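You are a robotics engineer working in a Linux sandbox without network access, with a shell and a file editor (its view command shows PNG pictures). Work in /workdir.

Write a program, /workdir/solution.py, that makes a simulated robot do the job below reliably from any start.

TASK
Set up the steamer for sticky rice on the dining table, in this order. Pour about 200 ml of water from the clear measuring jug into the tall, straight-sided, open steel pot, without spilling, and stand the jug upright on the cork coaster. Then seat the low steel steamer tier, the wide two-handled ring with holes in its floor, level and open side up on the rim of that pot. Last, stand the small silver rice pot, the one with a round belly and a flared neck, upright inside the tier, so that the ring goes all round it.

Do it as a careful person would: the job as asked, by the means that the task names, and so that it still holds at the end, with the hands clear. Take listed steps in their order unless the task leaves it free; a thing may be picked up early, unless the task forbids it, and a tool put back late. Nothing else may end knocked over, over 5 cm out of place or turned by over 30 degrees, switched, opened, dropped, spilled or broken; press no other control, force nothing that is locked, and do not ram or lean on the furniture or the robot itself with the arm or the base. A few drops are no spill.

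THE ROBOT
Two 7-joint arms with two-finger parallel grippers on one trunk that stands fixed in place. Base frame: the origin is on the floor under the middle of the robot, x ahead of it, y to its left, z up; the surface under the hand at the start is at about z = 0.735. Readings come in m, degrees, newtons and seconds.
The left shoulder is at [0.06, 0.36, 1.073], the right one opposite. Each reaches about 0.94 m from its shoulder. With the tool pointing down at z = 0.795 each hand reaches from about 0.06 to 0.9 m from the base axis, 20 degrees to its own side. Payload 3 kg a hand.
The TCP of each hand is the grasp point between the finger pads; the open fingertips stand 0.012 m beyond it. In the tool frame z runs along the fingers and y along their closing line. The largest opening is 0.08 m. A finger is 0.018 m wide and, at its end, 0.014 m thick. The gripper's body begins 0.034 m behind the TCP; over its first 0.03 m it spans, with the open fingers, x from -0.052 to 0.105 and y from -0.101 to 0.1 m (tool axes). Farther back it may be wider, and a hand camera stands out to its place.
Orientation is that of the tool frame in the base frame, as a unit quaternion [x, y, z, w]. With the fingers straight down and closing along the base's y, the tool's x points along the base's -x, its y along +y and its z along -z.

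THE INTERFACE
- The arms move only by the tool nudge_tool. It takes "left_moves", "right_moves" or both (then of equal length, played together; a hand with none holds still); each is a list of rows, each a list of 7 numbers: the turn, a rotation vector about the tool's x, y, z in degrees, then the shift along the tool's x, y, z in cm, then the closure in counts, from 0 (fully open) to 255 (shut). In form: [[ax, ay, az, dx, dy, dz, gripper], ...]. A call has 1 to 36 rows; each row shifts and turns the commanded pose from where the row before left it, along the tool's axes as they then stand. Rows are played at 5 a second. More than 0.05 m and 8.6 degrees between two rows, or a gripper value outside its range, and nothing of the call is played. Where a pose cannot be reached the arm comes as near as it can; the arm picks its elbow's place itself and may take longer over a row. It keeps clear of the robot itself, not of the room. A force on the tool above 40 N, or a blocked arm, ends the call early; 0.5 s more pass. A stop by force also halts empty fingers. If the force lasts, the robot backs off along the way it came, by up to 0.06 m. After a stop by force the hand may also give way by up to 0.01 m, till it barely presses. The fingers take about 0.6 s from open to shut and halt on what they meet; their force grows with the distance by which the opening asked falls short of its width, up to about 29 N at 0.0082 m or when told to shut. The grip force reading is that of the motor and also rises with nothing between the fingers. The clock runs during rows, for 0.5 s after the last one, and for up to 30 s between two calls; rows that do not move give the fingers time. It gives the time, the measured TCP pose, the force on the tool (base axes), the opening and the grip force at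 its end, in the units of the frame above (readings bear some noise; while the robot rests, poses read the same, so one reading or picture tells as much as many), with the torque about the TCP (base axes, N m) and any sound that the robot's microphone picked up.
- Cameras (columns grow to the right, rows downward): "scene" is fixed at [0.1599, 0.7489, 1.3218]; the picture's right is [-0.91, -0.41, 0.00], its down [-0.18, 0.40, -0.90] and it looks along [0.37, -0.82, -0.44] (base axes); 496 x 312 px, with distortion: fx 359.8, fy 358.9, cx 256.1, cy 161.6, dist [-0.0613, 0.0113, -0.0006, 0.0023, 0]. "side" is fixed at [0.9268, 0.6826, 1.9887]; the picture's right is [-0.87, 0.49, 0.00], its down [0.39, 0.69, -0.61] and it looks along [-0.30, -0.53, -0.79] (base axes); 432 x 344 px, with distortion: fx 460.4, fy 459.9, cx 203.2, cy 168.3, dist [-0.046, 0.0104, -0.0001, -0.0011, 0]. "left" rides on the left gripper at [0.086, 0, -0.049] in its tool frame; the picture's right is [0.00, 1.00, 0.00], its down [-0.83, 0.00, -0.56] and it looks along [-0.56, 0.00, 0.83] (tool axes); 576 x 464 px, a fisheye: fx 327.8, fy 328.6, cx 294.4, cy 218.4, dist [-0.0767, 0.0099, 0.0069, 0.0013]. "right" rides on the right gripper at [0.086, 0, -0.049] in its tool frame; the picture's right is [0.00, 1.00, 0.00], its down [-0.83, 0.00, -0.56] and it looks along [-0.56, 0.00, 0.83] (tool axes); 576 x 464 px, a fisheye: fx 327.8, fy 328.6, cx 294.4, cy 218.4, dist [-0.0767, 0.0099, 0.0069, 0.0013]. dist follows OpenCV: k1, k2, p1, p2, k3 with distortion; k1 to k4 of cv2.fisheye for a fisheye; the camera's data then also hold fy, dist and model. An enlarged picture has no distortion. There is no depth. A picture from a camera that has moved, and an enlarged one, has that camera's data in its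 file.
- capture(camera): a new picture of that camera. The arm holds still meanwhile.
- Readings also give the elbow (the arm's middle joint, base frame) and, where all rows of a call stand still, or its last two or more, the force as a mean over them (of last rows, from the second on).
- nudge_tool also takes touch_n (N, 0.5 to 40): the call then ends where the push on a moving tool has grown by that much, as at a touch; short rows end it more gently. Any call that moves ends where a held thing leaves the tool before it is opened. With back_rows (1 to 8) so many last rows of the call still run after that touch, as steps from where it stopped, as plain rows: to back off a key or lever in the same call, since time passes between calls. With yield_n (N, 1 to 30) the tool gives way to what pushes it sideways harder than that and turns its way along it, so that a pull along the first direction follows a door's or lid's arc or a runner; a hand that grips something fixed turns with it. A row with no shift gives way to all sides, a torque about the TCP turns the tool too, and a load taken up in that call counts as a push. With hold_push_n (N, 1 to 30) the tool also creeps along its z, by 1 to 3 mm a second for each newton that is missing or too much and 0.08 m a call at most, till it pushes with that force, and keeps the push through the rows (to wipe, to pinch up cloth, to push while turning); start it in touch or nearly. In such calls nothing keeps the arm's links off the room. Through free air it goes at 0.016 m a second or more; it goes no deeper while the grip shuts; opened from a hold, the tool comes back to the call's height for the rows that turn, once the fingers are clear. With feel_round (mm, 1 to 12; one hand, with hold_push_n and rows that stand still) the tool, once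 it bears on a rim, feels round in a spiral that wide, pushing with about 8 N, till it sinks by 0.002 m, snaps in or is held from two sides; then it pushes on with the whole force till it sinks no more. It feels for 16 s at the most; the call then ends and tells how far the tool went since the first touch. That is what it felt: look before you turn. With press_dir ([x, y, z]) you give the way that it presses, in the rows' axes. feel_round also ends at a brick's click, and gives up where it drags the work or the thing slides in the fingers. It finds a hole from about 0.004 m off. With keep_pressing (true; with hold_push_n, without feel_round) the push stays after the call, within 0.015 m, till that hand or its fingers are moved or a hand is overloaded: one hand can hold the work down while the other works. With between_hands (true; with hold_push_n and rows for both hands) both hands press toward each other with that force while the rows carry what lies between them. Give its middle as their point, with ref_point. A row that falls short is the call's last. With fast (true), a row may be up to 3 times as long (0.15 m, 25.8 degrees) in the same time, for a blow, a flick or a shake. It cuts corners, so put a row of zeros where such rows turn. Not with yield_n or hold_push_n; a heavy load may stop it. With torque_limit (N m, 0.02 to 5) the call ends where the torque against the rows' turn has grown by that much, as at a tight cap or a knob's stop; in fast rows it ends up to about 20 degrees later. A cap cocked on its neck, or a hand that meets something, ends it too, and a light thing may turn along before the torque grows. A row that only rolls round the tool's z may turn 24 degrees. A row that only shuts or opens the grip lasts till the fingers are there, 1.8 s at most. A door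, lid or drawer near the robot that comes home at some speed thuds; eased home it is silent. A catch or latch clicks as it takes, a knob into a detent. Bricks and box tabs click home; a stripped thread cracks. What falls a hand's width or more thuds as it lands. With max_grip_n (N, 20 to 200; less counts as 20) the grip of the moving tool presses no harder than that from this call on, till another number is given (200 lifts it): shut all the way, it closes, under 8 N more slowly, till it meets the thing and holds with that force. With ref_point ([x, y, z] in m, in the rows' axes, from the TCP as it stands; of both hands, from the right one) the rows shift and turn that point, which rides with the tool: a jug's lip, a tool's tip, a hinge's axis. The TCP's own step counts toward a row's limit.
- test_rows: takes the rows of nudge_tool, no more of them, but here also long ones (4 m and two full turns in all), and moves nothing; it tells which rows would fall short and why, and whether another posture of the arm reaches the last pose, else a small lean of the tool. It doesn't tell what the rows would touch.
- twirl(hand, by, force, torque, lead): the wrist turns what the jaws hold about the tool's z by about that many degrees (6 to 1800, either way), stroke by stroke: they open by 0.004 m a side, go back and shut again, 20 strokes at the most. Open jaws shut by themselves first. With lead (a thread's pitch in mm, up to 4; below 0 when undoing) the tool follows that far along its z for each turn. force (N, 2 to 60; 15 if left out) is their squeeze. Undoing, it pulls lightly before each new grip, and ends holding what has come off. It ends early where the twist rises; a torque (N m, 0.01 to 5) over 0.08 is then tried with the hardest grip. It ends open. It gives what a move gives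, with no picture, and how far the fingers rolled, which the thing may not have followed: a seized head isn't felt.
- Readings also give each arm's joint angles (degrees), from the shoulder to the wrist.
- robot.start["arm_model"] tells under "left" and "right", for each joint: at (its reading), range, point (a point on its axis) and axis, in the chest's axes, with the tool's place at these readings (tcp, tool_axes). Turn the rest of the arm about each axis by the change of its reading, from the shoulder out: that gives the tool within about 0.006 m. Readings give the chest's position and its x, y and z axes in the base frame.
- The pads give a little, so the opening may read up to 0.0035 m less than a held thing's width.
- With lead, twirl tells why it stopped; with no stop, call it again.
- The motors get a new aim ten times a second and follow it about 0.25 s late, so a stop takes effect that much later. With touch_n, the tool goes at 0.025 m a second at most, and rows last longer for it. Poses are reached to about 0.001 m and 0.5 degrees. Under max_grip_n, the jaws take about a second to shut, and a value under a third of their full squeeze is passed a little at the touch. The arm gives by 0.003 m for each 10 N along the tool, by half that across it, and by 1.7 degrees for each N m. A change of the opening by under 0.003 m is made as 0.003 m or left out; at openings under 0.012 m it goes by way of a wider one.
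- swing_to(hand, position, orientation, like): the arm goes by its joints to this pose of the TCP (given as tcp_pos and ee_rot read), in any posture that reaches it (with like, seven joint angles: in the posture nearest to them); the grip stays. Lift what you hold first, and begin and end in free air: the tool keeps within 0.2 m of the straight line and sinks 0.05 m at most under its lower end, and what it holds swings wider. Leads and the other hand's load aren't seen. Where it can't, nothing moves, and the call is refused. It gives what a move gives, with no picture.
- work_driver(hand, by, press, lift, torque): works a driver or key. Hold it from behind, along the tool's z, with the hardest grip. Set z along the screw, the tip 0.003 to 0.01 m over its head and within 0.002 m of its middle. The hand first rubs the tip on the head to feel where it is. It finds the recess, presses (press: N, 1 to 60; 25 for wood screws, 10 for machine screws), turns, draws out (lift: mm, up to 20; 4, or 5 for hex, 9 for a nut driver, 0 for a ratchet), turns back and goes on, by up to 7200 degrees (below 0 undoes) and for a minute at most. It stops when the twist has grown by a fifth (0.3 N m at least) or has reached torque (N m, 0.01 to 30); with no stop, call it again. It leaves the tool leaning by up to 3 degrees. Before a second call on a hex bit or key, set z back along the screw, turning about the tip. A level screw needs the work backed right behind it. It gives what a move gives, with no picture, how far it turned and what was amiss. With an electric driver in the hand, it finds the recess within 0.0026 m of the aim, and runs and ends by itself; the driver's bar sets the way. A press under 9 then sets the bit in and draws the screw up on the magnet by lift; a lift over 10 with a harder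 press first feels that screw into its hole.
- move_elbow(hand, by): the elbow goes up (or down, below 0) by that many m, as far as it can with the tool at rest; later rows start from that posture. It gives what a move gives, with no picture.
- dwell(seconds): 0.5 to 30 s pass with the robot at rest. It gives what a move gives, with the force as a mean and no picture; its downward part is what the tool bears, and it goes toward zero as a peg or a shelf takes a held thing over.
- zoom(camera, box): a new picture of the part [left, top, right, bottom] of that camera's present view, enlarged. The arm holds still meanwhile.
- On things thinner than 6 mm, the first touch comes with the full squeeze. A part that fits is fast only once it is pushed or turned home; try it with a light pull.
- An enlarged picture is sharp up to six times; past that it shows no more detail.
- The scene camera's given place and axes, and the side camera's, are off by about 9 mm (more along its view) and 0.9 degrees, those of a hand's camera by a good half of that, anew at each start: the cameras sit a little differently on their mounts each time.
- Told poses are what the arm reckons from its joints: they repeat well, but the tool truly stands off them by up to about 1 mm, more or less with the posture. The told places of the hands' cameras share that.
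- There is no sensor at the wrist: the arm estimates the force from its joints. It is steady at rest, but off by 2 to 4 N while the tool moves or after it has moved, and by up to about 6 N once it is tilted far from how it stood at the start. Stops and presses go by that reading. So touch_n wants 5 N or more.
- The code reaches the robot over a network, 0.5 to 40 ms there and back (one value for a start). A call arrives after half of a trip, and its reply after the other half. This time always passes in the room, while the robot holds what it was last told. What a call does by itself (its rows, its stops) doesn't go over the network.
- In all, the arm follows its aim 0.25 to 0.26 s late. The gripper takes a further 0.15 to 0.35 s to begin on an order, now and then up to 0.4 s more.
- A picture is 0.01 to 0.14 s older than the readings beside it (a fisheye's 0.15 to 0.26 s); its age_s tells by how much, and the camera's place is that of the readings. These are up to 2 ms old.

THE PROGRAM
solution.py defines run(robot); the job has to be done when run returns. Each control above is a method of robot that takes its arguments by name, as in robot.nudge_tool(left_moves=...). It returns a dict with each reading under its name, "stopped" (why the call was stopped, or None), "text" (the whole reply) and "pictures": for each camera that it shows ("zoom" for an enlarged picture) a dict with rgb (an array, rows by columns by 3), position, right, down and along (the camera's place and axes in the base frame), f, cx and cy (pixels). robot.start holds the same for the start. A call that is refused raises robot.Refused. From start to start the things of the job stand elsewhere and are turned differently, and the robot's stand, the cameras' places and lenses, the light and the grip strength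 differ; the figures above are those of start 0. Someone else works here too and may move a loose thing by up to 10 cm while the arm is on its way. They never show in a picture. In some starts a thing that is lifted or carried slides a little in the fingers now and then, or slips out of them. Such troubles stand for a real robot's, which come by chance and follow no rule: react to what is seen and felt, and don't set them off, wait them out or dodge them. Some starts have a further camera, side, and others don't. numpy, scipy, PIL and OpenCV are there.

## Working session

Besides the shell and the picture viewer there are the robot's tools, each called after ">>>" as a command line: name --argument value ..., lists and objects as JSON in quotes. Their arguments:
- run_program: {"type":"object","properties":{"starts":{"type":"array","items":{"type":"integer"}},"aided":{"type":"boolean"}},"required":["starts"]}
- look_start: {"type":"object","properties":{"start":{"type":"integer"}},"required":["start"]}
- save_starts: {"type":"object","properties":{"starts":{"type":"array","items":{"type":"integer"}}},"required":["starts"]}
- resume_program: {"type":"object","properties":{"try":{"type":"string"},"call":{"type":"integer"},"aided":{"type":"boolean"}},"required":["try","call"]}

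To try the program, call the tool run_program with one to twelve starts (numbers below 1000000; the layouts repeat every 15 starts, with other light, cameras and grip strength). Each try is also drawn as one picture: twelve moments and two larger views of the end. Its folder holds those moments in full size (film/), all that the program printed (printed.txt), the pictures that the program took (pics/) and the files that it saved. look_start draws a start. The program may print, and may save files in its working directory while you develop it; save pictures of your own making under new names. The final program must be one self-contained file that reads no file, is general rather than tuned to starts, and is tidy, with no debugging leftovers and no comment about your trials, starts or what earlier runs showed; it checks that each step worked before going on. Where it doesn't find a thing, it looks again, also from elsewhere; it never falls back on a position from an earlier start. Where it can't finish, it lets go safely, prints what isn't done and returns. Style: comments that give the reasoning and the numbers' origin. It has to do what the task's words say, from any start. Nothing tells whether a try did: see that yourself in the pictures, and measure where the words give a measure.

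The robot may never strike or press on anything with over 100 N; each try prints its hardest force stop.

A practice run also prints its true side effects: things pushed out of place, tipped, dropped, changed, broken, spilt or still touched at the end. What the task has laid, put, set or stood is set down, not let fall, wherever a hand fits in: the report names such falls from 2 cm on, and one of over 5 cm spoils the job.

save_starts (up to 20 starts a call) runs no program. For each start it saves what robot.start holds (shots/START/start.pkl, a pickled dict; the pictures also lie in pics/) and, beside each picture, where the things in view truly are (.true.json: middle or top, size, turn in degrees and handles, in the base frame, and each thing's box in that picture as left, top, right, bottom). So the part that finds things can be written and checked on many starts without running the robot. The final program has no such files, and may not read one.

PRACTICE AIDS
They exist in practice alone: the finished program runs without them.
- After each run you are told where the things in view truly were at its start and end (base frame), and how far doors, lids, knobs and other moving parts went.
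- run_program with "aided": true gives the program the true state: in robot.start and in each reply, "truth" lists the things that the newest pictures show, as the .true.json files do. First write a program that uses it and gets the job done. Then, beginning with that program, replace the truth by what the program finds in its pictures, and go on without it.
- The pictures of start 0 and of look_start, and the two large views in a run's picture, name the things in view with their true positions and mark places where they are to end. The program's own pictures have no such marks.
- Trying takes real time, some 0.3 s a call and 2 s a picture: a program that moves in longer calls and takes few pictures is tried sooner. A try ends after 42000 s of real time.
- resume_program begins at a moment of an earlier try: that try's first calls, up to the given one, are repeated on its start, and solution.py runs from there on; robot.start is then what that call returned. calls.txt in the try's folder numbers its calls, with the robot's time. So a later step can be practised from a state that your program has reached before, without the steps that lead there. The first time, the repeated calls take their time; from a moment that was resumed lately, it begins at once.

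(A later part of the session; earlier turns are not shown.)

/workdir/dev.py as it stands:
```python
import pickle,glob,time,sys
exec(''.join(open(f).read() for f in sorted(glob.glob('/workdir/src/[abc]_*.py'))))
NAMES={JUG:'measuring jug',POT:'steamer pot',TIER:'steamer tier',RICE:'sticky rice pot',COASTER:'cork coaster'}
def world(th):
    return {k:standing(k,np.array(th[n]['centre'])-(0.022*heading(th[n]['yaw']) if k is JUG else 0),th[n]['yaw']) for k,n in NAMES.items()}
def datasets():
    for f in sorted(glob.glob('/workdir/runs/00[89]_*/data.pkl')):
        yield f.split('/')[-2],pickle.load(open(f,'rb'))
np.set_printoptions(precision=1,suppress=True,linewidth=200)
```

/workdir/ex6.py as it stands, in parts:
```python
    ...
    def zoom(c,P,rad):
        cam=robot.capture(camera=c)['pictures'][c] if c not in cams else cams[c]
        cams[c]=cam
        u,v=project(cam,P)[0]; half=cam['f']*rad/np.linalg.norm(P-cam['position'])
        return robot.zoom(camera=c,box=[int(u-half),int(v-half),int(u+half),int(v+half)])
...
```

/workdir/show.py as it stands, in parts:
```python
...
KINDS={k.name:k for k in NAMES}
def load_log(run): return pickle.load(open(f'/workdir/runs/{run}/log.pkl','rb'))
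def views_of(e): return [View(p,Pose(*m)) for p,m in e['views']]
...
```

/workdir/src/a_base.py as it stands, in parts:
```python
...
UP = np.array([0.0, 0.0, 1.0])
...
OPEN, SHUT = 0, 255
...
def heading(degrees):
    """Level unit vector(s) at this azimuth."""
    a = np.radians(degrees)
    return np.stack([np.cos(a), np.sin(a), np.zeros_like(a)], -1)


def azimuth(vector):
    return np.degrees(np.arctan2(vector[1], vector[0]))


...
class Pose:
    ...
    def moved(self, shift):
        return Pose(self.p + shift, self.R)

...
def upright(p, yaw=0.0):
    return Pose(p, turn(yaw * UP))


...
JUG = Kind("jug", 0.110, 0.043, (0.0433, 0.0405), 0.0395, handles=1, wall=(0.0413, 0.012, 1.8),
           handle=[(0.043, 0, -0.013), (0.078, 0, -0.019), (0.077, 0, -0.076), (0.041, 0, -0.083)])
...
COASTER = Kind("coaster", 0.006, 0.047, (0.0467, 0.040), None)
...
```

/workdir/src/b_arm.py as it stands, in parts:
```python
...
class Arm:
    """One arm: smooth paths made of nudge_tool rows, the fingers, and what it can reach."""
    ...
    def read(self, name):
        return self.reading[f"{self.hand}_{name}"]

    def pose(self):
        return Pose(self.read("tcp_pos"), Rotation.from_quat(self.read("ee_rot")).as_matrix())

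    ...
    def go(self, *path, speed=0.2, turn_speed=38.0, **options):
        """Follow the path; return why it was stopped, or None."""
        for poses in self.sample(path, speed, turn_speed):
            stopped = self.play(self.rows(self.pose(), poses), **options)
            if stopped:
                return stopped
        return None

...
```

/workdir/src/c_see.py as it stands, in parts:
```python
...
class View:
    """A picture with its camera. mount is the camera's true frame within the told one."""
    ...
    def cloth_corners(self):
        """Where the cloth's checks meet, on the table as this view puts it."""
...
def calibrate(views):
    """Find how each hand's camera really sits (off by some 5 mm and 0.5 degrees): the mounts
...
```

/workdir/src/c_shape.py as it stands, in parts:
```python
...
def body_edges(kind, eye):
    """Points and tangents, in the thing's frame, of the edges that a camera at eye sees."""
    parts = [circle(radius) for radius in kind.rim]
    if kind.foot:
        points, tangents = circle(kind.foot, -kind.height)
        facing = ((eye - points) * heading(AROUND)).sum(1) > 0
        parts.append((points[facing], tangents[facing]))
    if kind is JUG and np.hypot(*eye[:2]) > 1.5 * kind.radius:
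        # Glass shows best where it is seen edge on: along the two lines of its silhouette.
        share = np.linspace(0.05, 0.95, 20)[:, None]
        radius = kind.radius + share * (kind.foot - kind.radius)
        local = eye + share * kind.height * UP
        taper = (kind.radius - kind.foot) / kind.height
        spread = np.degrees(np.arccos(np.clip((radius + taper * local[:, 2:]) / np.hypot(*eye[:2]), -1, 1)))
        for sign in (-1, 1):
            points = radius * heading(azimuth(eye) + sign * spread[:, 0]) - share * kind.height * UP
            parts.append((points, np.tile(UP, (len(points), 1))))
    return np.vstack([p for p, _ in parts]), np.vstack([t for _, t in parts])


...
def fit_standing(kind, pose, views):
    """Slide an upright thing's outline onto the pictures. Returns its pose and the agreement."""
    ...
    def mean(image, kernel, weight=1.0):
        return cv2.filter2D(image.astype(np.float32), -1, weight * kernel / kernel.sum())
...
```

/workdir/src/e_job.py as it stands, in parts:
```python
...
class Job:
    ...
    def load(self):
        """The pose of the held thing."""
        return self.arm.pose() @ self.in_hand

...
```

```bash
cd /workdir; for s in 9 10 22; do echo == $s; awk '/take tier/{exit} NR>8' runs/011_start$s/log.txt | grep -v STOP | cut -c1-150; done
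```

```text
== 9
[75 #31 r164] take jug left 
[81 #36 r177]   stand jug L8 0.5517 0.0228 0.845 d2.6 a0.48 [0.59, 0.4] err [ 1.7  4.8 -0. ] yaw +0 tilt 0/0.0
[81 #37 r178]   handles jug 90 err [ 1.7  4.8 -0. ] yaw +0 tilt 0/0.0
[88 #42 r194]   stand jug L10 0.5504 0.0211 0.845 d2.1 a0.34 [0.31, 0.37] err [ 0.4  3.1 -0. ] yaw +0 tilt 0/0.0
[93 #46 r205]   stand jug L11 0.5500 0.0216 0.845 d0.7 a0.31 [0.31, 0.31] err [-0.   3.6 -0. ] yaw +0 tilt 0/0.0
[101 #52 r231]   held jug L12 a0.43 [0.49, 0.39] axis [-1.1  2.2] r 40.6 depth 12.5 x 0.9 open 0.0057 err [1.9 3.5 0.9] yaw -3 tilt 0/1.2
[105 #56 r244]   held jug L13 a0.44 [0.47, 0.42] axis [-1.   2.1] r 40.8 depth 12.3 x 0.8 open 0.0057 err [2.2 3.3 0.7] yaw -3 tilt 0/1.2
[105 #56 r244]   water L14 262 ml a0.39 ['255 0.38', '272 0.53']
[105 #56 r244] put left 
[114 #60 r272]   held jug L15 a0.55 [0.53, 0.56] axis [-1.6  2.5] r 41.4 depth 12.3 x 2.6 open 0.0057 err [-1.1 -2.6  1.2] yaw -5 tilt 1/0.9
[114 #60 r273]   stand coaster L16 0.5104 0.1416 0.741 d1.5 a0.56 [0.47, 0.65] err [0.4 1.6 0. ] yaw +0 tilt 0/0.0
[120 #64 r293]   held jug L17 a0.41 [0.6, 0.29] axis [0.8 4. ] r 42.3 depth 12.5 x 1.7 open 0.0057 err [ 0.9 -1.1  0.1] yaw -4 tilt 2/3.1
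[120 #64 r293]   stand coaster L18 0.5122 0.1383 0.741 d3.8 a0.23 [0.22, 0.25] err [ 2.2 -1.7  0. ] yaw +0 tilt 0/0.0
[120 #64 r293]   stand coaster L19 0.4035 0.2360 0.741 d6.2 a0.05 [0.1, 0.0] err [-106.5   96.     0. ] yaw +0 tilt 0/0.0
[120 #64 r293] FAIL in put the coaster is not where it was
[120 #64 r293] recover left 
[136 #67 r342] set_down  left 
[139 #68 r350] release left z 0.8457
[153 #78 r380]   stand coaster L20 0.5094 0.1420 0.741 d1.1 a0.59 [0.65, 0.54] err [-0.6  2.   0. ] yaw +0 tilt 0/0.0
[153 #78 r380] take jug left 
[158 #83 r391]   stand jug L21 0.5539 0.0259 0.845 d5.4 a0.48 [0.56, 0.41] err [2.8 4.9 0. ] yaw -4 tilt 0/0.0
[158 #84 r392]   handles jug 94 err [1.4 4.9 0. ] yaw +0 tilt 0/0.0
[165 #89 r407]   stand jug L23 0.5524 0.0237 0.845 d2.6 a0.35 [0.33, 0.37] err [-0.1  2.7  0. ] yaw +0 tilt 0/0.0
[169 #93 r418]   stand jug L24 0.5530 0.0243 0.845 d0.8 a0.35 [0.42, 0.3] err [0.4 3.2 0. ] yaw +0 tilt 0/0.0
[178 #99 r444]   held jug L25 a0.43 [0.45, 0.42] axis [-1.9  3.5] r 40.0 depth 14.3 x 3.1 open 0.0057 err [-0.7  3.8  2.1] yaw -3 tilt 0/2.2
[182 #103 r457]   held jug L26 a0.43 [0.44, 0.43] axis [-1.9  3.3] r 39.5 depth 14.4 x 3.2 open 0.0055 err [-1.2  4.   2.2] yaw -2 tilt 0/2.1
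[182 #103 r457]   water L27 264 ml a0.44 ['263 0.41', '269 0.51']
[182 #103 r457] put left 
[193 #108 r492]   held jug L28 a0.55 [0.53, 0.57] axis [-1.3  1.8] r 39.8 depth 13.2 x 2.1 open 0.0055 err [ 0.5 -3.8  1.4] yaw -2 tilt 2/1.9
[193 #108 r492]   stand coaster L29 0.5108 0.1416 0.741 d1.5 a0.56 [0.47, 0.64] err [0.8 1.6 0. ] yaw +0 tilt 0/0.0
[199 #112 r514]   held jug L30 a0.37 [0.48, 0.31] axis [-0.2  2.5] r 42.4 depth 11.7 x 1.3 open 0.0055 err [-0.6 -1.6 -0.8] yaw -2 tilt 2/1.4
[199 #112 r514]   stand coaster L31 0.5108 0.1420 0.741 d0.4 a0.27 [0.16, 0.38] err [0.8 2.  0. ] yaw +0 tilt 0/0.0
[199 #112 r514]   stand coaster L32 0.4043 0.2470 0.741 d11.6 a0.05 [0.07, 0.02] err [-105.7  107.     0. ] yaw +0 tilt 0/0.0
[201 #113 r521] set_down  left 
[204 #114 r528] release left z 0.8510
[207 #116 r535] is_seated jug left 
[213 #120 r549]   stand jug L33 0.5117 0.1427 0.851 d1.1 a0.47 [0.59, 0.37] err [ 0.3 -1.3 -0. ] yaw -2 tilt 0/0.0
[213 #121 r550]   handles jug -86 err [ 1.3 -1.3 -0. ] yaw +1 tilt 0/0.0
== 10
[75 #31 r170] take jug left 
[81 #36 r183]   stand jug L8 0.5142 0.0943 0.845 d1.2 a0.46 [0.51, 0.43] err [ 0.4 -1.1 -0. ] yaw +0 tilt 0/0.0
[81 #37 r184]   handles jug -68 err [ 0.4 -1.1 -0. ] yaw +0 tilt 0/0.0
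[91 #42 r205]   stand jug L10 0.5144 0.0943 0.845 d0.2 a0.31 [0.35, 0.26] err [ 0.6 -1.1 -0. ] yaw +0 tilt 0/0.0
[95 #46 r215]   stand jug L11 0.5143 0.0941 0.845 d0.2 a0.27 [0.36, 0.21] err [ 0.5 -1.3 -0. ] yaw +0 tilt 0/0.0
[95 #46 r217]   stand jug L12 0.4909 0.1455 0.845 d5.6 a0.27 [0.05, 0.35] err [-9.1 70.5 -0. ] yaw +68 tilt 0/0.0
[106 #52 r249]   held jug L13 a0.34 [0.49, 0.26] axis [1.6 2.8] r 41.2 depth 12.3 x -2.7 open 0.005 err [ 0.8 -2.1  1.1] yaw -1 tilt 1/1.5
[110 #56 r262]   held jug L14 a0.34 [0.5, 0.25] axis [1.7 2.8] r 41.4 depth 12.2 x -2.6 open 0.005 err [ 1.3 -2.   1.1] yaw -0 tilt 1/1.6
[110 #56 r262]   water L15 269 ml a0.33 ['270 0.41', '267 0.27']
[110 #56 r262] put left 
[114 #60 r278]   held jug L16 a0.39 [0.4, 0.38] axis [ 1.6 -0.3] r 40.3 depth 9.3 x -5.5 open 0.005 err [ 0.8 -0.  -1. ] yaw +5 tilt 1/3.1
[114 #60 r278]   stand coaster L17 0.3907 -0.0115 0.741 d2.5 a0.56 [0.39, 0.72] err [-1.3  0.5  0. ] yaw +0 tilt 0/0.0
[120 #64 r298]   held jug L18 a0.32 [0.4, 0.28] axis [ 2.7 -0.1] r 39.3 depth 9.4 x -8.4 open 0.005 err [-0.  -0.4 -0.4] yaw +7 tilt 3/1.2
[120 #64 r298]   stand coaster L19 0.3904 -0.0110 0.741 d0.6 a0.22 [0.09, 0.35] err [-1.6  1.   0. ] yaw +0 tilt 0/0.0
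[120 #64 r298]   stand coaster L20 0.3904 -0.0111 0.741 d7.8 a0.22 [0.09, 0.35] err [-1.6  0.9  0. ] yaw +0 tilt 0/0.0
[120 #64 r298] FAIL in put the coaster is not where it was
[120 #64 r298] recover left 
[131 #66 r332] set_down  left 
[134 #67 r340] release left z 0.8460
[154 #78 r382]   stand coaster L21 0.3913 -0.0113 0.741 d0.6 a0.68 [0.61, 0.76] err [-0.7  0.7  0. ] yaw +0 tilt 0/0.0
[154 #78 r382] take jug left 
[158 #83 r392]   stand jug L22 0.5173 0.0950 0.845 d3.3 a0.45 [0.48, 0.42] err [ 3.5  1.6 -0. ] yaw +6 tilt 0/0.0
[158 #84 r394]   handles jug -74 err [ 1.3  0.8 -0. ] yaw +0 tilt 0/0.0
[168 #89 r413]   stand jug L24 0.5177 0.0923 0.845 d2.7 a0.31 [0.38, 0.24] err [ 1.8 -1.9 -0. ] yaw +0 tilt 0/0.0
[173 #93 r423]   stand jug L25 0.5179 0.0898 0.845 d2.5 a0.23 [0.46, 0.09] err [ 2.  -4.4 -0. ] yaw +0 tilt 0/0.0
[173 #93 r425]   stand jug L26 0.4860 0.1446 0.845 d6.1 a0.19 [-0.0, 0.27] err [-14.   71.6  -0. ] yaw +74 tilt 0/0.0
[173 #93 r425] FAIL in take the jug has moved
[173 #93 r425] recover left 
[173 #93 r425] release left 
[193 #103 r462]   stand coaster L27 0.3909 -0.0113 0.741 d0.4 a0.65 [0.57, 0.72] err [-1.1  0.7  0. ] yaw +0 tilt 0/0.0
[193 #103 r462] take jug left 
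[198 #108 r473]   stand jug L28 0.5165 0.0928 0.845 d1.3 a0.45 [0.52, 0.39] err [ 0.6 -1.3 -0. ] yaw +0 tilt 0/0.0
[198 #109 r474]   handles jug -74 err [ 0.6 -1.3 -0. ] yaw +0 tilt 0/0.0
[208 #114 r495]   stand jug L30 0.5175 0.0924 0.845 d1.1 a0.30 [0.37, 0.24] err [ 1.6 -1.7 -0. ] yaw +0 tilt 0/0.0
[212 #118 r505]   stand jug L31 0.5178 0.0898 0.845 d2.6 a0.24 [0.51, 0.08] err [ 1.9 -4.3 -0. ] yaw +0 tilt 0/0.0
[212 #118 r507]   stand jug L32 0.4824 0.1466 0.845 d7.0 a0.19 [0.02, 0.26] err [-17.6  73.6  -0. ] yaw +74 tilt 0/0.0
[212 #118 r507] FAIL in take the jug has moved
[212 #118 r507] recover left 
[212 #118 r507] release left 
[232 #128 r547]   stand coaster L33 0.3912 -0.0113 0.741 d0.3 a0.67 [0.59, 0.74] err [-0.8  0.7  0. ] yaw +0 tilt 0/0.0
[232 #128 r547] take jug left 
[237 #133 r557]   stand jug L34 0.5175 0.0938 0.845 d1.4 a0.45 [0.52, 0.4] err [ 1.5 -0.4 -0. ] yaw +0 tilt 0/0.0
[237 #134 r558]   handles jug -74 err [ 1.5 -0.4 -0. ] yaw +0 tilt 0/0.0
[247 #139 r577]   stand jug L36 0.5177 0.0923 0.845 d1.6 a0.31 [0.39, 0.23] err [ 1.8 -1.9 -0. ] yaw +0 tilt 0/0.0
[252 #143 r587]   stand jug L37 0.5180 0.0900 0.845 d2.3 a0.25 [0.52, 0.09] err [ 2.  -4.2 -0. ] yaw +0 tilt 0/0.0
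[252 #143 r589]   stand jug L38 0.4869 0.1427 0.845 d6.8 a0.20 [0.02, 0.26] err [-13.1  69.7  -0. ] yaw +74 tilt 0/0.0
[262 #149 r619]   held jug L39 a0.29 [0.37, 0.24] axis [2.  1.8] r 40.9 depth 12.6 x -3.6 open 0.0054 err [ 2.  -1.4  1.3] yaw +3 tilt 0/2.3
[266 #153 r631]   held jug L40 a0.30 [0.37, 0.26] axis [2.2 1.4] r 40.7 depth 12.4 x -3.6 open 0.0054 err [ 2.4 -1.4  1.3] yaw +4 tilt 0/2.6
[266 #153 r631]   water L41 266 ml a0.31 ['264 0.39', '266 0.23']
[266 #153 r631] put left 
[271 #157 r646]   held jug L42 a0.44 [0.45, 0.43] axis [-0.2  1.6] r 41.4 depth 12.3 x -2.9 open 0.0054 err [1.8 0.  0.2] yaw +4 tilt 2/2.6
[271 #157 r646]   stand coaster L43 0.3909 -0.0114 0.741 d0.3 a0.58 [0.42, 0.74] err [-1.1  0.6  0. ] yaw +0 tilt 0/0.0
[277 #161 r664]   held jug L44 a0.40 [0.39, 0.4] axis [-3.2  3.3] r 40.9 depth 15.9 x 0.4 open 0.0054 err [ 0.8 -2.4  2.4] yaw +0 tilt 1/3.2
[277 #161 r664]   stand coaster L45 0.3912 -0.0120 0.741 d0.6 a0.26 [0.21, 0.31] err [-0.8 -0.   0. ] yaw +0 tilt 0/0.0
[277 #161 r664]   stand coaster L46 0.3912 -0.0120 0.741 d6.6 a0.26 [0.21, 0.31] err [-0.8 -0.   0. ] yaw +0 tilt 0/0.0
[280 #162 r671] set_down  left 
[282 #163 r677] release left z 0.8560
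[286 #165 r689] is_seated jug left 
[292 #169 r701]   stand jug L47 0.3933 -0.0063 0.851 d5.9 a0.53 [0.56, 0.51] err [0.6 2.1 0. ] yaw +1 tilt 0/0.0
[292 #170 r702]   handles jug -40 err [0.2 1.6 0. ] yaw -1 tilt 0/0.0
== 22
[74 #31 r167] take jug left 
[80 #36 r180]   stand jug L8 0.5525 -0.0305 0.845 d1.0 a0.50 [0.64, 0.4] err [1.7 1.4 0. ] yaw +2 tilt 0/0.0
[80 #37 r182]   handles jug 90 err [ 2.5  1.5 -0. ] yaw +0 tilt 0/0.0
[87 #42 r197]   stand jug L10 0.5487 -0.0290 0.845 d4.1 a0.35 [0.31, 0.39] err [-1.3  3.  -0. ] yaw +0 tilt 0/0.0
[92 #46 r208]   stand jug L11 0.5488 -0.0289 0.845 d0.1 a0.29 [0.34, 0.26] err [-1.2  3.1 -0. ] yaw +0 tilt 0/0.0
[92 #46 r210]   stand jug L12 0.5531 0.1148 0.845 d5.6 a0.13 [-0.02, 0.19] err [ 25.1 124.8  -0. ] yaw -90 tilt 0/0.0
[102 #52 r240]   held jug L13 a0.47 [0.42, 0.51] axis [1.7 2.8] r 40.9 depth 14.0 x -1.1 open 0.0055 err [0.1 1.4 1.7] yaw +2 tilt 1/2.1
[106 #56 r254]   held jug L14 a0.47 [0.38, 0.53] axis [1.7 2.8] r 40.5 depth 14.0 x -1.1 open 0.0055 err [0.6 1.4 1.8] yaw +2 tilt 1/2.1
[106 #56 r254]   water L15 291 ml a0.41 ['297 0.39', '281 0.47']
[106 #56 r254] put left 
[113 #60 r275]   held jug L16 a0.45 [0.4, 0.5] axis [2.1 2.2] r 40.2 depth 12.3 x -1.4 open 0.0055 err [0.9 0.4 1.2] yaw +3 tilt 2/0.5
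[113 #60 r275]   stand coaster L17 0.5105 0.0896 0.741 d2.6 a0.61 [0.53, 0.69] err [ 0.5 -0.4  0. ] yaw +0 tilt 0/0.0
[119 #64 r296]   held jug L18 a0.38 [0.43, 0.36] axis [4.7 2.4] r 40.9 depth 12.0 x -6.3 open 0.0055 err [-1.1  3.9  1.2] yaw +9 tilt 2/2.9
[119 #64 r296]   stand coaster L19 0.5154 0.0871 0.741 d5.4 a0.23 [0.17, 0.28] err [ 5.4 -2.9  0. ] yaw +0 tilt 0/0.0
[119 #64 r296]   stand coaster L20 0.5154 0.0872 0.741 d7.5 a0.23 [0.17, 0.28] err [ 5.4 -2.8  0. ] yaw +0 tilt 0/0.0
[119 #64 r296] FAIL in put the coaster is not where it was
[119 #64 r296] recover left 
[131 #66 r332] set_down  left 
[133 #67 r338] release left z 0.8491
[149 #77 r377]   stand coaster L21 0.5096 0.0896 0.741 d0.9 a0.54 [0.58, 0.5] err [-0.4 -0.4  0. ] yaw +0 tilt 0/0.0
[149 #77 r377] take jug left 
[153 #82 r388]   stand jug L22 0.5506 -0.0259 0.845 d3.2 a0.49 [0.54, 0.45] err [-2.5  4.1 -0. ] yaw +12 tilt 0/0.0
[153 #83 r389]   handles jug 78 err [ 2.2  3.6 -0. ] yaw +0 tilt 0/0.0
[161 #88 r405]   stand jug L24 0.5476 -0.0267 0.845 d3.1 a0.36 [0.33, 0.4] err [-0.8  2.8 -0. ] yaw +0 tilt 0/0.0
[165 #92 r415]   stand jug L25 0.5478 -0.0269 0.845 d0.3 a0.33 [0.38, 0.29] err [-0.6  2.6 -0. ] yaw +0 tilt 0/0.0
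[174 #98 r442]   held jug L26 a0.42 [0.44, 0.41] axis [1.  2.7] r 41.5 depth 11.1 x 1.3 open 0.0043 err [-0.6  2.9 -0.8] yaw +5 tilt 1/0.8
[178 #102 r455]   held jug L27 a0.43 [0.45, 0.42] axis [0.7 2.9] r 41.8 depth 11.5 x 1.9 open 0.0043 err [-0.7  2.5 -0.3] yaw +5 tilt 1/0.7
[178 #102 r455]   water L28 301 ml a0.45 ['303 0.47', '288 0.50']
[178 #102 r455] put left 
[186 #106 r484]   held jug L29 a0.57 [0.46, 0.71] axis [0.5 2.7] r 40.8 depth 12.5 x 2.4 open 0.0043 err [ 1.6 -2.1  0. ] yaw +3 tilt 1/0.5
[186 #106 r484]   stand coaster L30 0.5105 0.0897 0.741 d0.9 a0.60 [0.52, 0.68] err [ 0.5 -0.3  0. ] yaw +0 tilt 0/0.0
[193 #110 r506]   held jug L31 a0.45 [0.5, 0.42] axis [0.3 2.9] r 40.9 depth 11.8 x 1.3 open 0.0043 err [ 1.8 -3.2 -0. ] yaw +5 tilt 1/0.3
[193 #110 r506]   stand coaster L32 0.5096 0.0894 0.741 d0.9 a0.35 [0.28, 0.41] err [-0.4 -0.6  0. ] yaw +0 tilt 0/0.0
[195 #111 r512] set_down  left 
[197 #112 r518] release left z 0.8514
[201 #114 r528] is_seated jug left 
[206 #118 r540]   stand jug L33 0.5110 0.0900 0.851 d1.4 a0.42 [0.54, 0.34] err [ 4.1 -1.9 -0. ] yaw +5 tilt 0/0.0
[206 #119 r542]   handles jug -90 err [ 2. -2. -0.] yaw -1 tilt 0/0.0
```

View /workdir/runs/011_start1/film.png

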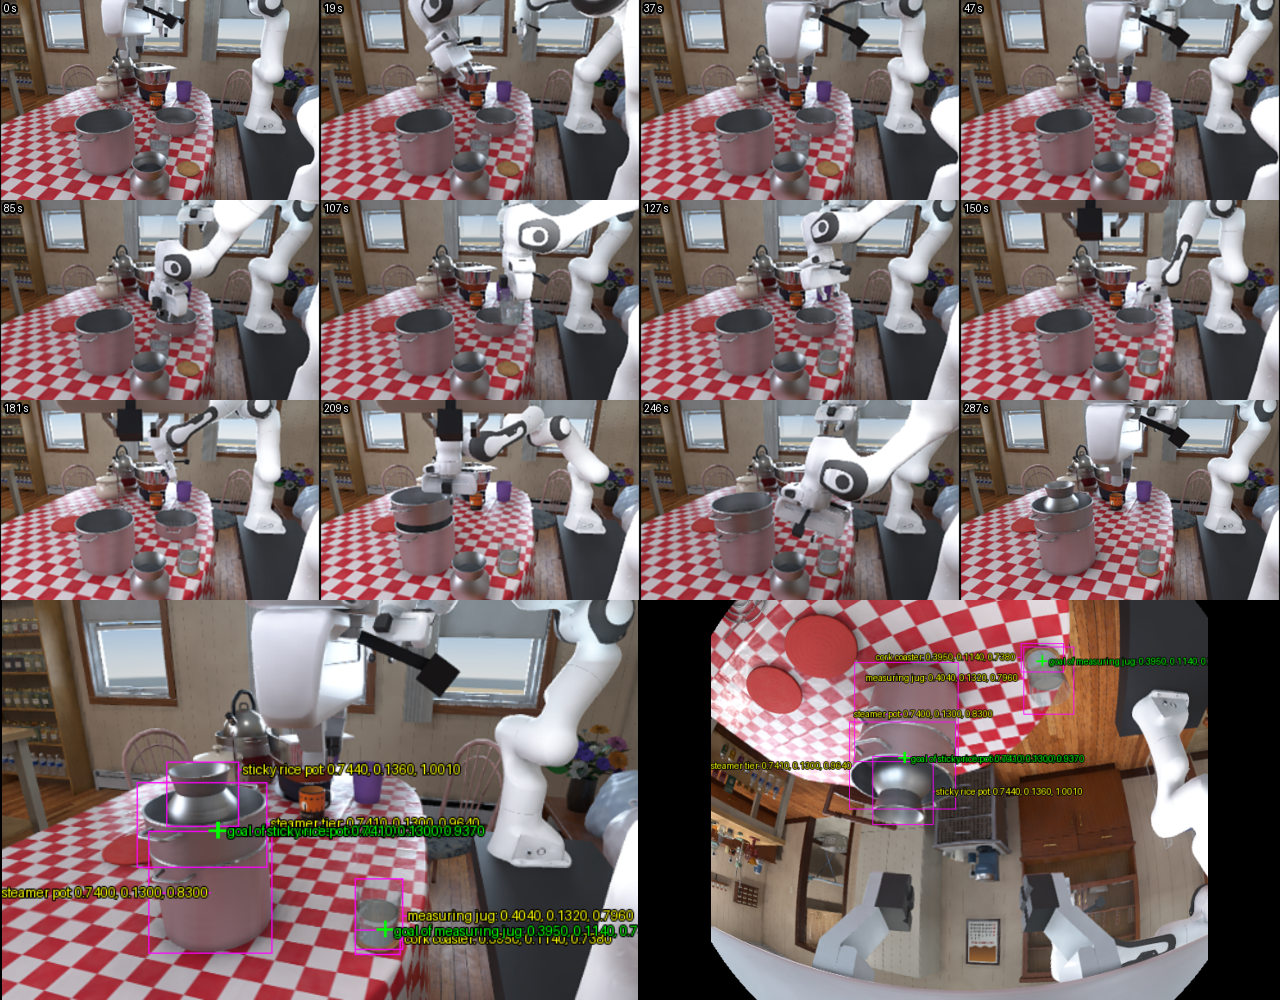

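```bash
cd /workdir; cat > t9.py <<'E'
from show import *
import json,os
def pics(run):
    out=[]
    for f in sorted(glob.glob(f'runs/{run}/pics/*.png')):
        n=os.path.basename(f)[:-4]
        if n.endswith(('scene','side')): continue
        c=json.load(open(f[:-4]+'.json')); c['rgb']=cv2.imread(f)[:,:,::-1]; out.append((n,c))
    return out
if __name__=='__main__':
  for run in sys.argv[1:]:
    P=pics(run); shots=[(n.split('_')[1],c) for n,c in P[:10]]
    m=calibrate([(h,View(c)) for h,c in shots]); print(run,{h:(1000*p.p,Rotation.from_matrix(p.R).as_rotvec(degrees=True)*10) for h,p in m.items()})
    C=[View(c,m[h]).cloth_corners() for h,c in shots]; A=np.vstack(C)
    for n,c in P[:34]:
        h=n.split('_')[1]
        if h=='zoom': continue
        v=View(c,m[h]); k=v.cloth_corners()
        if len(k)<5: continue
        d=np.linalg.norm(k[:,None]-A,axis=2); e=[]
        for q,dd in zip(k,d):
            near=(dd<0.008)&(dd>1e-7)
            if near.any(): e.append(q-np.median(A[near],0))
        e=1000*np.array(e)
        if len(e): print('  ',n,100*v.camera.p,len(k),len(e),'mean',e.mean(0)[:2],'sd',e.std(0)[:2])
E
cat runs/011_start7/pics/000_left.json; echo; python t9.py 011_start7 011_start9; python - <<'E'
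import pickle
s=pickle.load(open('/workdir/shots/0/start.pkl','rb'))
m=s['arm_model']['right']
print({k:v for k,v in m.items()})
E
grep -A6 'take tier' runs/011_start5/log.txt | cut -c1-170
```

```text
{"position": [0.4881, 0.1397, 1.3051], "right": [-0.0027, 1.0, -0.0008], "down": [0.8283, 0.0027, 0.5601], "along": [0.5601, 0.0009, -0.8283], "f": 327.8, "cx": 294.4, "cy": 218.4, "fy": 328.6, "dist": [-0.0767, 0.0099, 0.0069, 0.0013], "model": "fisheye", "age_s": 0.18}
011_start7 {'left': (array([ 1.4, -0.2, -0.3]), array([-4.8, -0.4,  8.7])), 'right': (array([ 0.3, -6. ,  9.5]), array([-6.6,  2.9,  0.4]))}
   000_left [ 48.8  14.1 130.5] 45 45 mean [-0.5 -0.6] sd [0.2 0.4]
   000_right [ 37.7 -27.2 127.3] 68 64 mean [-0.3  0.2] sd [0.3 0.3]
   006_left [ 62.1  23.7 121.9] 41 38 mean [ 0.2 -1. ] sd [0.3 0.6]
   010_left [ 51.3   6.6 121.9] 44 43 mean [-0.1 -0. ] sd [0.3 0.3]
   014_left [ 49.9  17.1 122.1] 41 40 mean [-0.7  0.3] sd [0.3 0.4]
   018_left [ 42.3  45.1 127.1] 31 28 mean [ 0.3 -0.4] sd [0.5 0.8]
   023_right [ 62.2 -23.7 120.9] 51 47 mean [0.7 0.3] sd [0.4 0.5]
   027_right [ 51.5  -6.7 120.9] 59 57 mean [0.5 0.1] sd [0.2 0.3]
   031_right [ 49.5 -17.1 121.2] 57 56 mean [-0.3  0. ] sd [0.3 0.5]
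   035_right [ 42.4 -44.8 126. ] 43 43 mean [ 0.4 -0.2] sd [0.3 0.3]
   040_right [ 42.4 -47.5 126.1] 30 30 mean [0.2 0. ] sd [0.2 0.3]
   045_left [ 51.3   0.3 112.7] 43 43 mean [-0.4  0.5] sd [0.3 0.5]
   052_left [61.6  4.3 92.8] 31 31 mean [0.3 0.1] sd [0.4 1. ]
   057_left [61.3  4.4 88.3] 15 15 mean [ 0.4 -0.2] sd [0.3 0.7]
   064_left [ 61.4   4.5 110.2] 46 44 mean [-0.6 -0. ] sd [0.4 0.8]
   068_left [ 61.4   4.5 110.2] 46 44 mean [-0.6  0. ] sd [0.4 0.8]
   073_left [ 58.    2.3 109.8] 23 21 mean [-0.9 -0.6] sd [0.3 0.3]
   078_left [58.   2.7 91. ] 12 10 mean [ 0.2 -0. ] sd [0.3 0.2]
   088_left [ 46.5  11.7 113.1] 50 47 mean [0.  0.6] sd [0.3 0.4]
   095_left [ 42.1  53.3 127. ] 10 10 mean [ 0.9 -1.9] sd [0.5 0.8]
   100_right [ 40.1 -37.7 108.3] 36 32 mean [-0.7  0.1] sd [0.3 0.3]
011_start9 {'left': (array([1.9, 1.3, 5.6]), array([-0.3, -0.5, -4.8])), 'right': (array([ 2.2,  3.7, -1.2]), array([1. , 1.2, 2.2]))}
   000_left [ 47.5  28.8 124.8] 44 41 mean [-0.1 -0.1] sd [0.3 0.4]
   000_right [ 52.7 -19.6 124.6] 62 60 mean [0.3 0.2] sd [0.3 0.4]
   006_left [ 62.2  23.3 121.3] 30 29 mean [0.8 0.1] sd [0.4 0.6]
   010_left [ 51.5   7.  121.5] 40 40 mean [ 0.5 -0.1] sd [0.2 0.4]
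   014_left [ 50.   17.1 121.5] 33 33 mean [-0.  -0.2] sd [0.3 0.4]
   018_left [ 42.4  44.7 126.8] 33 32 mean [-0.   0.2] sd [0.3 0.3]
   023_right [ 62.  -23.4 122.3] 40 36 mean [-0.4  0.5] sd [0.2 0.3]
   027_right [ 51.6  -6.5 122.2] 53 51 mean [-0.6  0.2] sd [0.4 0.3]
   031_right [ 50.5 -16.9 122.2] 57 56 mean [-0.1 -0.5] sd [0.3 0.2]
   035_right [ 42.  -44.9 127.4] 27 26 mean [0.1 0. ] sd [0.3 0.4]
   040_right [ 41.9 -43.  127.4] 14 14 mean [-0.2  0.2] sd [0.3 0.2]
   045_left [ 51.3   4.8 112.1] 43 43 mean [0.4 0.3] sd [0.3 0.3]
   052_left [46.1  0.4 92.4] 11 11 mean [-0.5 -0.8] sd [0.5 0.4]
   057_left [45.9  0.2 87.9] 8 8 mean [-0.9 -0.8] sd [0.2 0.4]
   064_left [ 45.9   0.3 109.8] 29 27 mean [ 0.3 -0.6] sd [0.7 0.7]
   068_left [ 45.9   0.3 109.8] 29 27 mean [ 0.4 -0.6] sd [0.7 0.6]
   073_left [ 59.5  17.6 109.9] 26 23 mean [ 1.1 -0.1] sd [0.3 0.4]
   078_left [59.6 17.5 90.6] 11 9 mean [ 1.  -0.9] sd [0.3 0.4]
   092_right [ 41.9 -42.7 127.4] 17 17 mean [-0.1  0.1] sd [0.2 0.2]
   095_left [ 46.7  16.5 101.7] 25 25 mean [-0.1  0.6] sd [0.1 0.2]
   101_left [ 51.1   5.  112. ] 41 41 mean [0.5 0.2] sd [0.4 0.3]
   108_left [46.4 -0.1 92.3] 13 13 mean [-0.8 -0.6] sd [0.4 0.4]
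{'at': [11.67, -18.2, 9.08, 121.49, 2.91, 76.55, 19.6], 'range': [[-164.0, 164.0], [-99.0, 99.0], [-164.0, 164.0], [6.0, 174.0], [-164.0, 164.0], [-33.0, 179.0], [-209.0, 119.0]], 'point': [[0.06, -0.36, 0.0], [0.06, -0.36, 0.0], [-0.0367, -0.38, 0.3002], [0.0365, -0.3516, 0.3256], [0.4049, -0.2157, 0.3162], [0.4049, -0.2157, 0.3162], [0.4877, -0.1862, 0.2092]], 'axis': [[0.0, 0.0, 1.0], [-0.2023, 0.9793, 0.0], [-0.3059, -0.0632, 0.95], [-0.3466, 0.9367, -0.0493], [0.9159, 0.3267, -0.2332], [-0.3359, 0.9419, 0.0001], [-0.0006, -0.0001, -1.0]], 'slides': [False, False, False, False, False, False, False], 'tcp': [0.4876, -0.1862, 0.1092], 'tool_axes': [[-1.0, -0.0005, 0.0006], [-0.0005, 1.0, -0.0001], [-0.0006, -0.0001, -1.0]]}
[140 #77 r333] take tier right 
[146 #82 r348]   stand tier L22 0.4327 -0.4085 0.813 d4.8 a0.60 [0.4, 0.76] err [ 1.7 -4.5 -0. ] yaw +1 tilt 0/0.0
[146 #83 r350]   handles tier 100 err [ 1.7 -4.5 -0. ] yaw +1 tilt 0/0.0
[156 #88 r367]   stand tier L24 0.4327 -0.4083 0.813 d0.2 a0.60 [0.25, 0.73] err [ 1.7 -4.3 -0. ] yaw +1 tilt 0/0.0
[160 #92 r375]   stand tier L25 0.4334 -0.4082 0.813 d0.7 a0.43 [0.07, 0.56] err [ 2.4 -4.2 -0. ] yaw +1 tilt 0/0.0
[168 #98 r401]   held tier L26 a0.45 [0.03, 0.6] axis [-0.4  1. ] r 114.0 depth 20.5 x 14.2 open 0.0028 err [ 2.8 -2.   2.2] yaw +2 tilt 1/0.6
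[168 #98 r401] put right 
```

```bash
cd /workdir; sed -n '88,96p' runs/011_start1/calls.txt; sed -n '90,96p' runs/011_start1/timing.txt; for s in 9 5; do awk '/take tier/{f=1} f' runs/011_start$s/log.txt | grep -v STOP | cut -c1-150 | sed -n '6,30p'; done
cat src/a_base.py src/b_arm.py > solution.py; cat >> solution.py <<'E'
def run(robot):
    a=Arm(robot,'right'); a.grip=SHUT
    print(a.pose().p,a.read('opening'),a.read('gripper_force'))
    for k in range(9):
        r=robot.zoom(camera='left',box=[170,60,430,320])
        t=[t for t in r.get('truth',[]) if 'tier' in t['name']]
        s=a.go(a.pose().moved(0.022*UP),speed=0.03)
        print(k,round(a.pose().p[2],3),a.read('opening'),a.read('gripper_force'),a.read('wrist_force'),a.read('ft_torque'),s,t and (t[0]['centre'],t[0]['yaw'],t[0]['tilt']))
        if s: break
    robot.zoom(camera='left',box=[170,60,430,320])
E
```

```text
88 150.6 s zoom
89 153.9 s nudge_tool
90 154.9 s dwell
91 154.9 s capture
92 154.9 s zoom
93 156.8 s nudge_tool
94 158.7 s nudge_tool
95 160.9 s nudge_tool
96 162.4 s nudge_tool
90 dwell seconds t=154.9 dt=1.0 real=1.7
91 capture camera t=154.9 dt=0.0 real=1.1
92 zoom camera t=154.9 dt=0.0 real=1.0
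93 nudge_tool right_moves t=156.8 dt=1.9 real=4.0
94 nudge_tool right_moves t=158.7 dt=1.9 real=5.5
95 nudge_tool right_moves t=160.9 dt=2.2 real=6.0
96 nudge_tool right_moves t=162.4 dt=1.5 real=3.5
[238 #140 r599]   stand tier L39 0.6057 -0.2034 0.813 d2.2 a0.28 [0.16, 0.33] err [ 0.7 -0.4 -0. ] yaw -16 tilt 0/0.0
[247 #146 r624]   held tier L40 a0.46 [0.22, 0.55] axis [-0.2 -1.7] r 112.4 depth 21.2 x -14.4 open 0.0042 err [-0.2  0.   1.4] yaw -2 tilt 2/1.2
[247 #146 r624] put left 
[253 #150 r643]   held tier L41 a0.51 [0.19, 0.63] axis [-0.2 -2.2] r 111.9 depth 22.4 x -14.4 open 0.0042 err [-0.6  1.1  1.5] yaw -2 tilt 1/0.6
[253 #150 r643]   stand pot L42 0.7913 0.1350 0.925 d4.5 a0.32 [0.32] err [1.3 5.  0. ] yaw +2 tilt 0/0.0
[256 #154 r652]   held tier L43 a0.52 [0.22, 0.63] axis [-0.2 -2.3] r 111.8 depth 21.8 x -13.4 open 0.0042 err [0.1 1.  1.7] yaw -2 tilt 0/0.3
[256 #154 r653]   stand pot L44 0.7911 0.1344 0.925 d0.6 a0.31 [0.31] err [1.1 4.4 0. ] yaw +2 tilt 0/0.0
[258 #155 r657] set_down  left 
[260 #156 r663] release left z 1.0043
[264 #158 r669] is_seated tier left 
[269 #162 r679]   stand tier L45 0.7921 0.1352 1.003 d0.3 a0.62 [0.75, 0.51] err [0.1 1.2 0. ] yaw -2 tilt 0/0.0
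[269 #163 r680]   handles tier 8 err [0.1 1.2 0. ] yaw -2 tilt 0/0.0
[277 #167 r692] take rice pot left 
[281 #172 r701]   stand rice pot L47 0.5295 0.2780 0.878 d1.5 a0.62 [0.56, 0.68] err [-0.5  3.   0.5] yaw +0 tilt 0/0.0
[289 #177 r716]   stand rice pot L48 0.5293 0.2782 0.878 d0.3 a0.42 [0.21, 0.62] err [-0.7  3.2  0.5] yaw +0 tilt 0/0.0
[294 #181 r725]   stand rice pot L49 0.5290 0.2783 0.878 d0.4 a0.34 [0.19, 0.41] err [-1.   3.3  0.5] yaw +0 tilt 0/0.0
[303 #187 r752]   held rice pot L50 a0.53 [0.64, 0.49] axis [ -0.  -14.6] r 48.9 depth 17.5 x -2.6 open 0.0046 err [-0.   0.6  1. ] yaw +0 tilt 1/1.2
[303 #187 r752] put left 
[309 #191 r769]   held rice pot L51 a0.55 [0.72, 0.49] axis [  0.5 -14.8] r 48.9 depth 17.3 x -2.8 open 0.0046 err [-0.7  0.8  0.5] yaw +0 tilt 1/0.4
[309 #191 r769]   stand tier L52 0.7915 0.1358 1.003 d0.9 a0.62 [0.62] err [-0.5  1.8  0. ] yaw -2 tilt 0/0.0
[313 #195 r781]   held rice pot L53 a0.48 [0.76, 0.36] axis [  0.2 -14.8] r 48.4 depth 17.3 x -3.0 open 0.0046 err [-1.1 -0.5  1.1] yaw +0 tilt 1/0.2
[313 #195 r782]   stand tier L54 0.7919 0.1363 1.003 d0.6 a0.60 [0.6] err [-0.1  2.3  0. ] yaw -2 tilt 0/0.0
[314 #196 r785] set_down  left 
[317 #197 r791] release left z 1.0744
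[321 #199 r798] is_seated rice pot left 
[168 #98 r401]   held tier L26 a0.45 [0.03, 0.6] axis [-0.4  1. ] r 114.0 depth 20.5 x 14.2 open 0.0028 err [ 2.8 -2.   2.2] yaw +2 tilt 1/0.6
[168 #98 r401] put right 
[177 #102 r427]   held tier L27 a0.35 [0.03, 0.46] axis [-0.7  1. ] r 113.2 depth 18.1 x 12.7 open 0.0028 err [ 3. -0.  0.] yaw +3 tilt 1/0.6
[177 #102 r427]   stand pot L28 0.7420 0.0795 0.925 d1.8 a0.30 [0.3] err [ 2.  -0.5  0. ] yaw +2 tilt 0/0.0
[180 #106 r438]   held tier L29 a0.30 [0.13, 0.36] axis [0.6 1.1] r 112.5 depth 18.8 x 15.6 open 0.0028 err [-0.1 -3.4  1. ] yaw +2 tilt 1/1.4
[180 #106 r438]   stand pot L30 0.7422 0.0795 0.925 d0.2 a0.27 [0.27] err [ 2.2 -0.5  0. ] yaw +2 tilt 0/0.0
[180 #106 r438]   stand pot L31 0.7422 0.0795 0.925 d3.9 a0.27 [0.27] err [ 2.2 -0.5  0. ] yaw -90 tilt 0/0.0
[182 #107 r445] set_down  right 
[184 #108 r452] release right z 1.0036
[188 #110 r460] is_seated tier right 
[192 #114 r468]   stand tier L32 0.7440 0.0809 1.003 d2.7 a0.59 [0.55, 0.63] err [ 2.  -1.1  0. ] yaw +1 tilt 0/0.0
[192 #115 r470]   handles tier 92 err [ 2.  -1.1  0. ] yaw +1 tilt 0/0.0
[201 #119 r486] take rice pot left 
[208 #124 r499]   stand rice pot L34 0.5090 0.2476 0.878 d0.6 a0.61 [0.58, 0.64] err [-0.   0.6  0.5] yaw +0 tilt 0/0.0
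[216 #129 r515]   stand rice pot L35 0.5091 0.2458 0.878 d1.8 a0.44 [0.43, 0.44] err [ 0.1 -1.2  0.5] yaw +0 tilt 0/0.0
[220 #133 r526]   stand rice pot L36 0.5093 0.2457 0.878 d0.2 a0.41 [0.63, 0.29] err [ 0.3 -1.3  0.5] yaw +0 tilt 0/0.0
[230 #139 r555]   held rice pot L37 a0.42 [0.43, 0.41] axis [ -1.  -14.6] r 50.9 depth 17.2 x 4.1 open 0.0036 err [ 1.7 -2.   1.4] yaw +0 tilt 1/1.8
[230 #139 r555] put left 
[235 #143 r573]   held rice pot L38 a0.56 [0.69, 0.49] axis [ -1.4 -14.6] r 49.0 depth 17.5 x 4.3 open 0.0036 err [-1.  -1.8  1.9] yaw +0 tilt 0/0.5
[235 #143 r573]   stand tier L39 0.7424 0.0836 1.003 d3.2 a0.57 [0.57] err [0.4 1.6 0. ] yaw +1 tilt 0/0.0
[239 #147 r586]   held rice pot L40 a0.49 [0.72, 0.36] axis [ -1.6 -14.6] r 48.3 depth 18.0 x 4.4 open 0.0036 err [-1.5 -1.8  1.8] yaw +0 tilt 0/0.5
[239 #147 r586]   stand tier L41 0.7424 0.0833 1.003 d0.3 a0.57 [0.57] err [0.4 1.3 0. ] yaw +1 tilt 0/0.0
[241 #148 r591] set_down  left 
[243 #149 r596] release left z 1.0758
[247 #151 r603] is_seated rice pot left 
```

>>> resume_program --try "011_start1" --call 93 --aided true

```text
start 1: the program ran to its end; ended at 164 s after 9 calls; force stops 0; side effects: steamer tier was dropped, not set down; steamer tier was let fall 6 cm into its place; picture: runs/012_start1/film.png
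truly, at the start (base frame, m): measuring jug middle [0.527, 0.082, 0.79], turned 95.0 degrees; steamer pot middle [0.74, 0.13, 0.83], turned 90.0 degrees; cork coaster middle [0.395, 0.114, 0.738], turned -3.0 degrees; steamer tier middle [0.516, -0.241, 0.774], turned 8.0 degrees; sticky rice pot middle [0.504, 0.284, 0.806], turned -112.0 degrees
truly, at the end (base frame, m): measuring jug middle [0.404, 0.132, 0.796], turned 68.0 degrees; steamer pot middle [0.74, 0.13, 0.83], turned 90.0 degrees; cork coaster middle [0.395, 0.114, 0.738], turned -3.0 degrees; steamer tier middle [0.506, -0.241, 0.787], turned -20.0 degrees; sticky rice pot middle [0.504, 0.284, 0.806], turned -112.0 degrees; oilcloth clip middle [0.332, -0.58, 0.723], turned 90.0 degrees; autumn mug middle [0.688, -0.489, 0.788], turned -130.0 degrees; plastic tub middle [0.545, -0.71, 0.805], turned 90.0 degrees; plastic box lid middle [0.725, -0.625, 0.988], turned 130.0 degrees
[ 0.437  -0.3206  0.7937] 0.0027 37.3
0 0.814 0.0027 36.9 [1.2, -1.0, -2.9] [-0.25, 0.32, 0.03] None ([0.526, -0.253, 0.774], 0.0, 0)
1 0.836 0.0027 37.1 [0.6, -0.8, -4.4] [-0.09, 0.29, 0.06] None ([0.525, -0.254, 0.792], 0.0, 2)
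2 0.858 0.0027 37.2 [0.6, -0.1, -4.3] [-0.17, 0.2, 0.16] None ([0.525, -0.254, 0.814], 0.0, 2)
3 0.88 0.0 28.8 [0.0, -0.9, 0.6] [0.05, -0.11, 0.01] stopped in row 7 (right hand): the held thing left the tool; the commanded pose is now the measured one ([0.525, -0.255, 0.836], 0.0, 2)
```

```bash
cd /workdir; python - <<'E'
s=open('src/c_shape.py').read()
old=s[s.index("    if kind is JUG and np.hypot"):s.index("    return np.vstack([p for p, _ in parts])")]
new='''    if kind.foot and np.hypot(*eye[:2]) > 1.5 * kind.radius:
        # The two lines of its silhouette; only the jug tapers.
        taper = (kind.radius - kind.foot) / kind.height if kind is JUG else 0.0
        depth = kind.height * np.linspace(0.05, 0.95, 20)
        radius = kind.foot + taper * (kind.height - depth)
        spread = np.degrees(np.arccos(np.clip((radius + taper * (eye[2] + depth)) / np.hypot(*eye[:2]), -1, 1)))
        for sign in (-1, 1):
            points = radius[:, None] * heading(azimuth(eye) + sign * spread) - depth[:, None] * UP
            parts.append((points, np.tile(UP, (len(points), 1))))
'''
open('src/c_shape.py','w').write(s.replace(old,new))
E
cat > t10.py <<'E'
from show import *
import collections
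rng=np.random.default_rng(0); R=collections.defaultdict(list)
for run in sys.argv[1:]:
    L=load_log(run); seen=set()
    for i,e in enumerate(L):
        if e['tag']!='stand' or not e['views'] or e['t'] in seen: continue
        seen.add(e['t']); kind=KINDS[e['kind']]; vs=views_of(e); tr=e['truth'][NAMES[kind]]
        c=np.array(tr['centre'])-(0.0205*heading(tr['yaw']) if kind is JUG else 0); true=upright([c[0],c[1],e['pose'][0][2]])
        h=vs[0].camera.p[2]-true.p[2]
        phase='watcher' if len(vs)==1 else 'top' if h>0.25 else 'near' if h>0.06 else 'astride'
        if kind is COASTER and h<0.25: phase='low'
        key=(kind.name,phase)
        if sum(1 for r in R[key] if r[0]==run)>=2: continue
        p,a=fit_standing(kind,true.moved([.001,.001,0]),vs)
        null=[fit_standing(kind,true.moved(rng.uniform(.03,.1)*heading(rng.uniform(0,360))),vs)[1] for _ in range(4)]
        R[key].append((run,a,null,1000*np.linalg.norm((p.p-true.p)[:2]),e['a']))
for key,v in sorted(R.items()):
    n=np.concatenate([r[2] for r in v])
    print(key,len(v),'true min %.2f med %.2f (was %.2f)'%(min(r[1] for r in v),np.median([r[1] for r in v]),np.median([r[4] for r in v])),'null med %.2f p90 %.2f max %.2f'%(np.median(n),np.percentile(n,90),n.max()),'err med %.1f max %.1f'%(np.median([r[3] for r in v]),max(r[3] for r in v)))
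E
python t10.py 011_start{1,2,5,7,9,10,22}
```

```text
('coaster', 'low') 10 true min 0.22 med 0.27 (was 0.27) null med 0.07 p90 0.23 max 0.32 err med 1.6 max 6.0
('coaster', 'top') 10 true min 0.53 med 0.58 (was 0.58) null med 0.12 p90 0.56 max 0.68 err med 1.3 max 2.1
('jug', 'astride') 10 true min 0.25 med 0.33 (was 0.33) null med 0.13 p90 0.20 max 0.25 err med 1.6 max 2.7
('jug', 'near') 10 true min 0.31 med 0.34 (was 0.35) null med 0.09 p90 0.14 max 0.21 err med 2.2 max 3.2
('jug', 'top') 14 true min 0.43 med 0.47 (was 0.48) null med 0.13 p90 0.20 max 0.47 err med 2.4 max 4.1
('pot', 'top') 9 true min 0.53 med 0.56 (was 0.62) null med 0.08 p90 0.55 max 0.57 err med 1.0 max 1.5
('pot', 'watcher') 6 true min 0.24 med 0.31 (was 0.31) null med 0.06 p90 0.22 max 0.35 err med 2.2 max 5.6
('rice pot', 'astride') 3 true min 0.34 med 0.36 (was 0.36) null med 0.04 p90 0.09 max 0.11 err med 1.4 max 3.5
('rice pot', 'near') 3 true min 0.42 med 0.44 (was 0.44) null med 0.06 p90 0.08 max 0.08 err med 1.2 max 3.4
('rice pot', 'top') 6 true min 0.55 med 0.62 (was 0.62) null med 0.09 p90 0.59 max 0.63 err med 1.9 max 3.4
('tier', 'astride') 4 true min 0.34 med 0.41 (was 0.43) null med 0.07 p90 0.12 max 0.34 err med 1.6 max 4.8
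('tier', 'near') 12 true min 0.37 med 0.55 (was 0.60) null med 0.07 p90 0.55 max 0.59 err med 1.3 max 6.2
('tier', 'top') 14 true min 0.50 med 0.59 (was 0.62) null med 0.10 p90 0.61 max 0.65 err med 1.5 max 6.3
('tier', 'watcher') 6 true min 0.53 med 0.56 (was 0.61) null med 0.12 p90 0.59 max 0.60 err med 1.2 max 1.9
```

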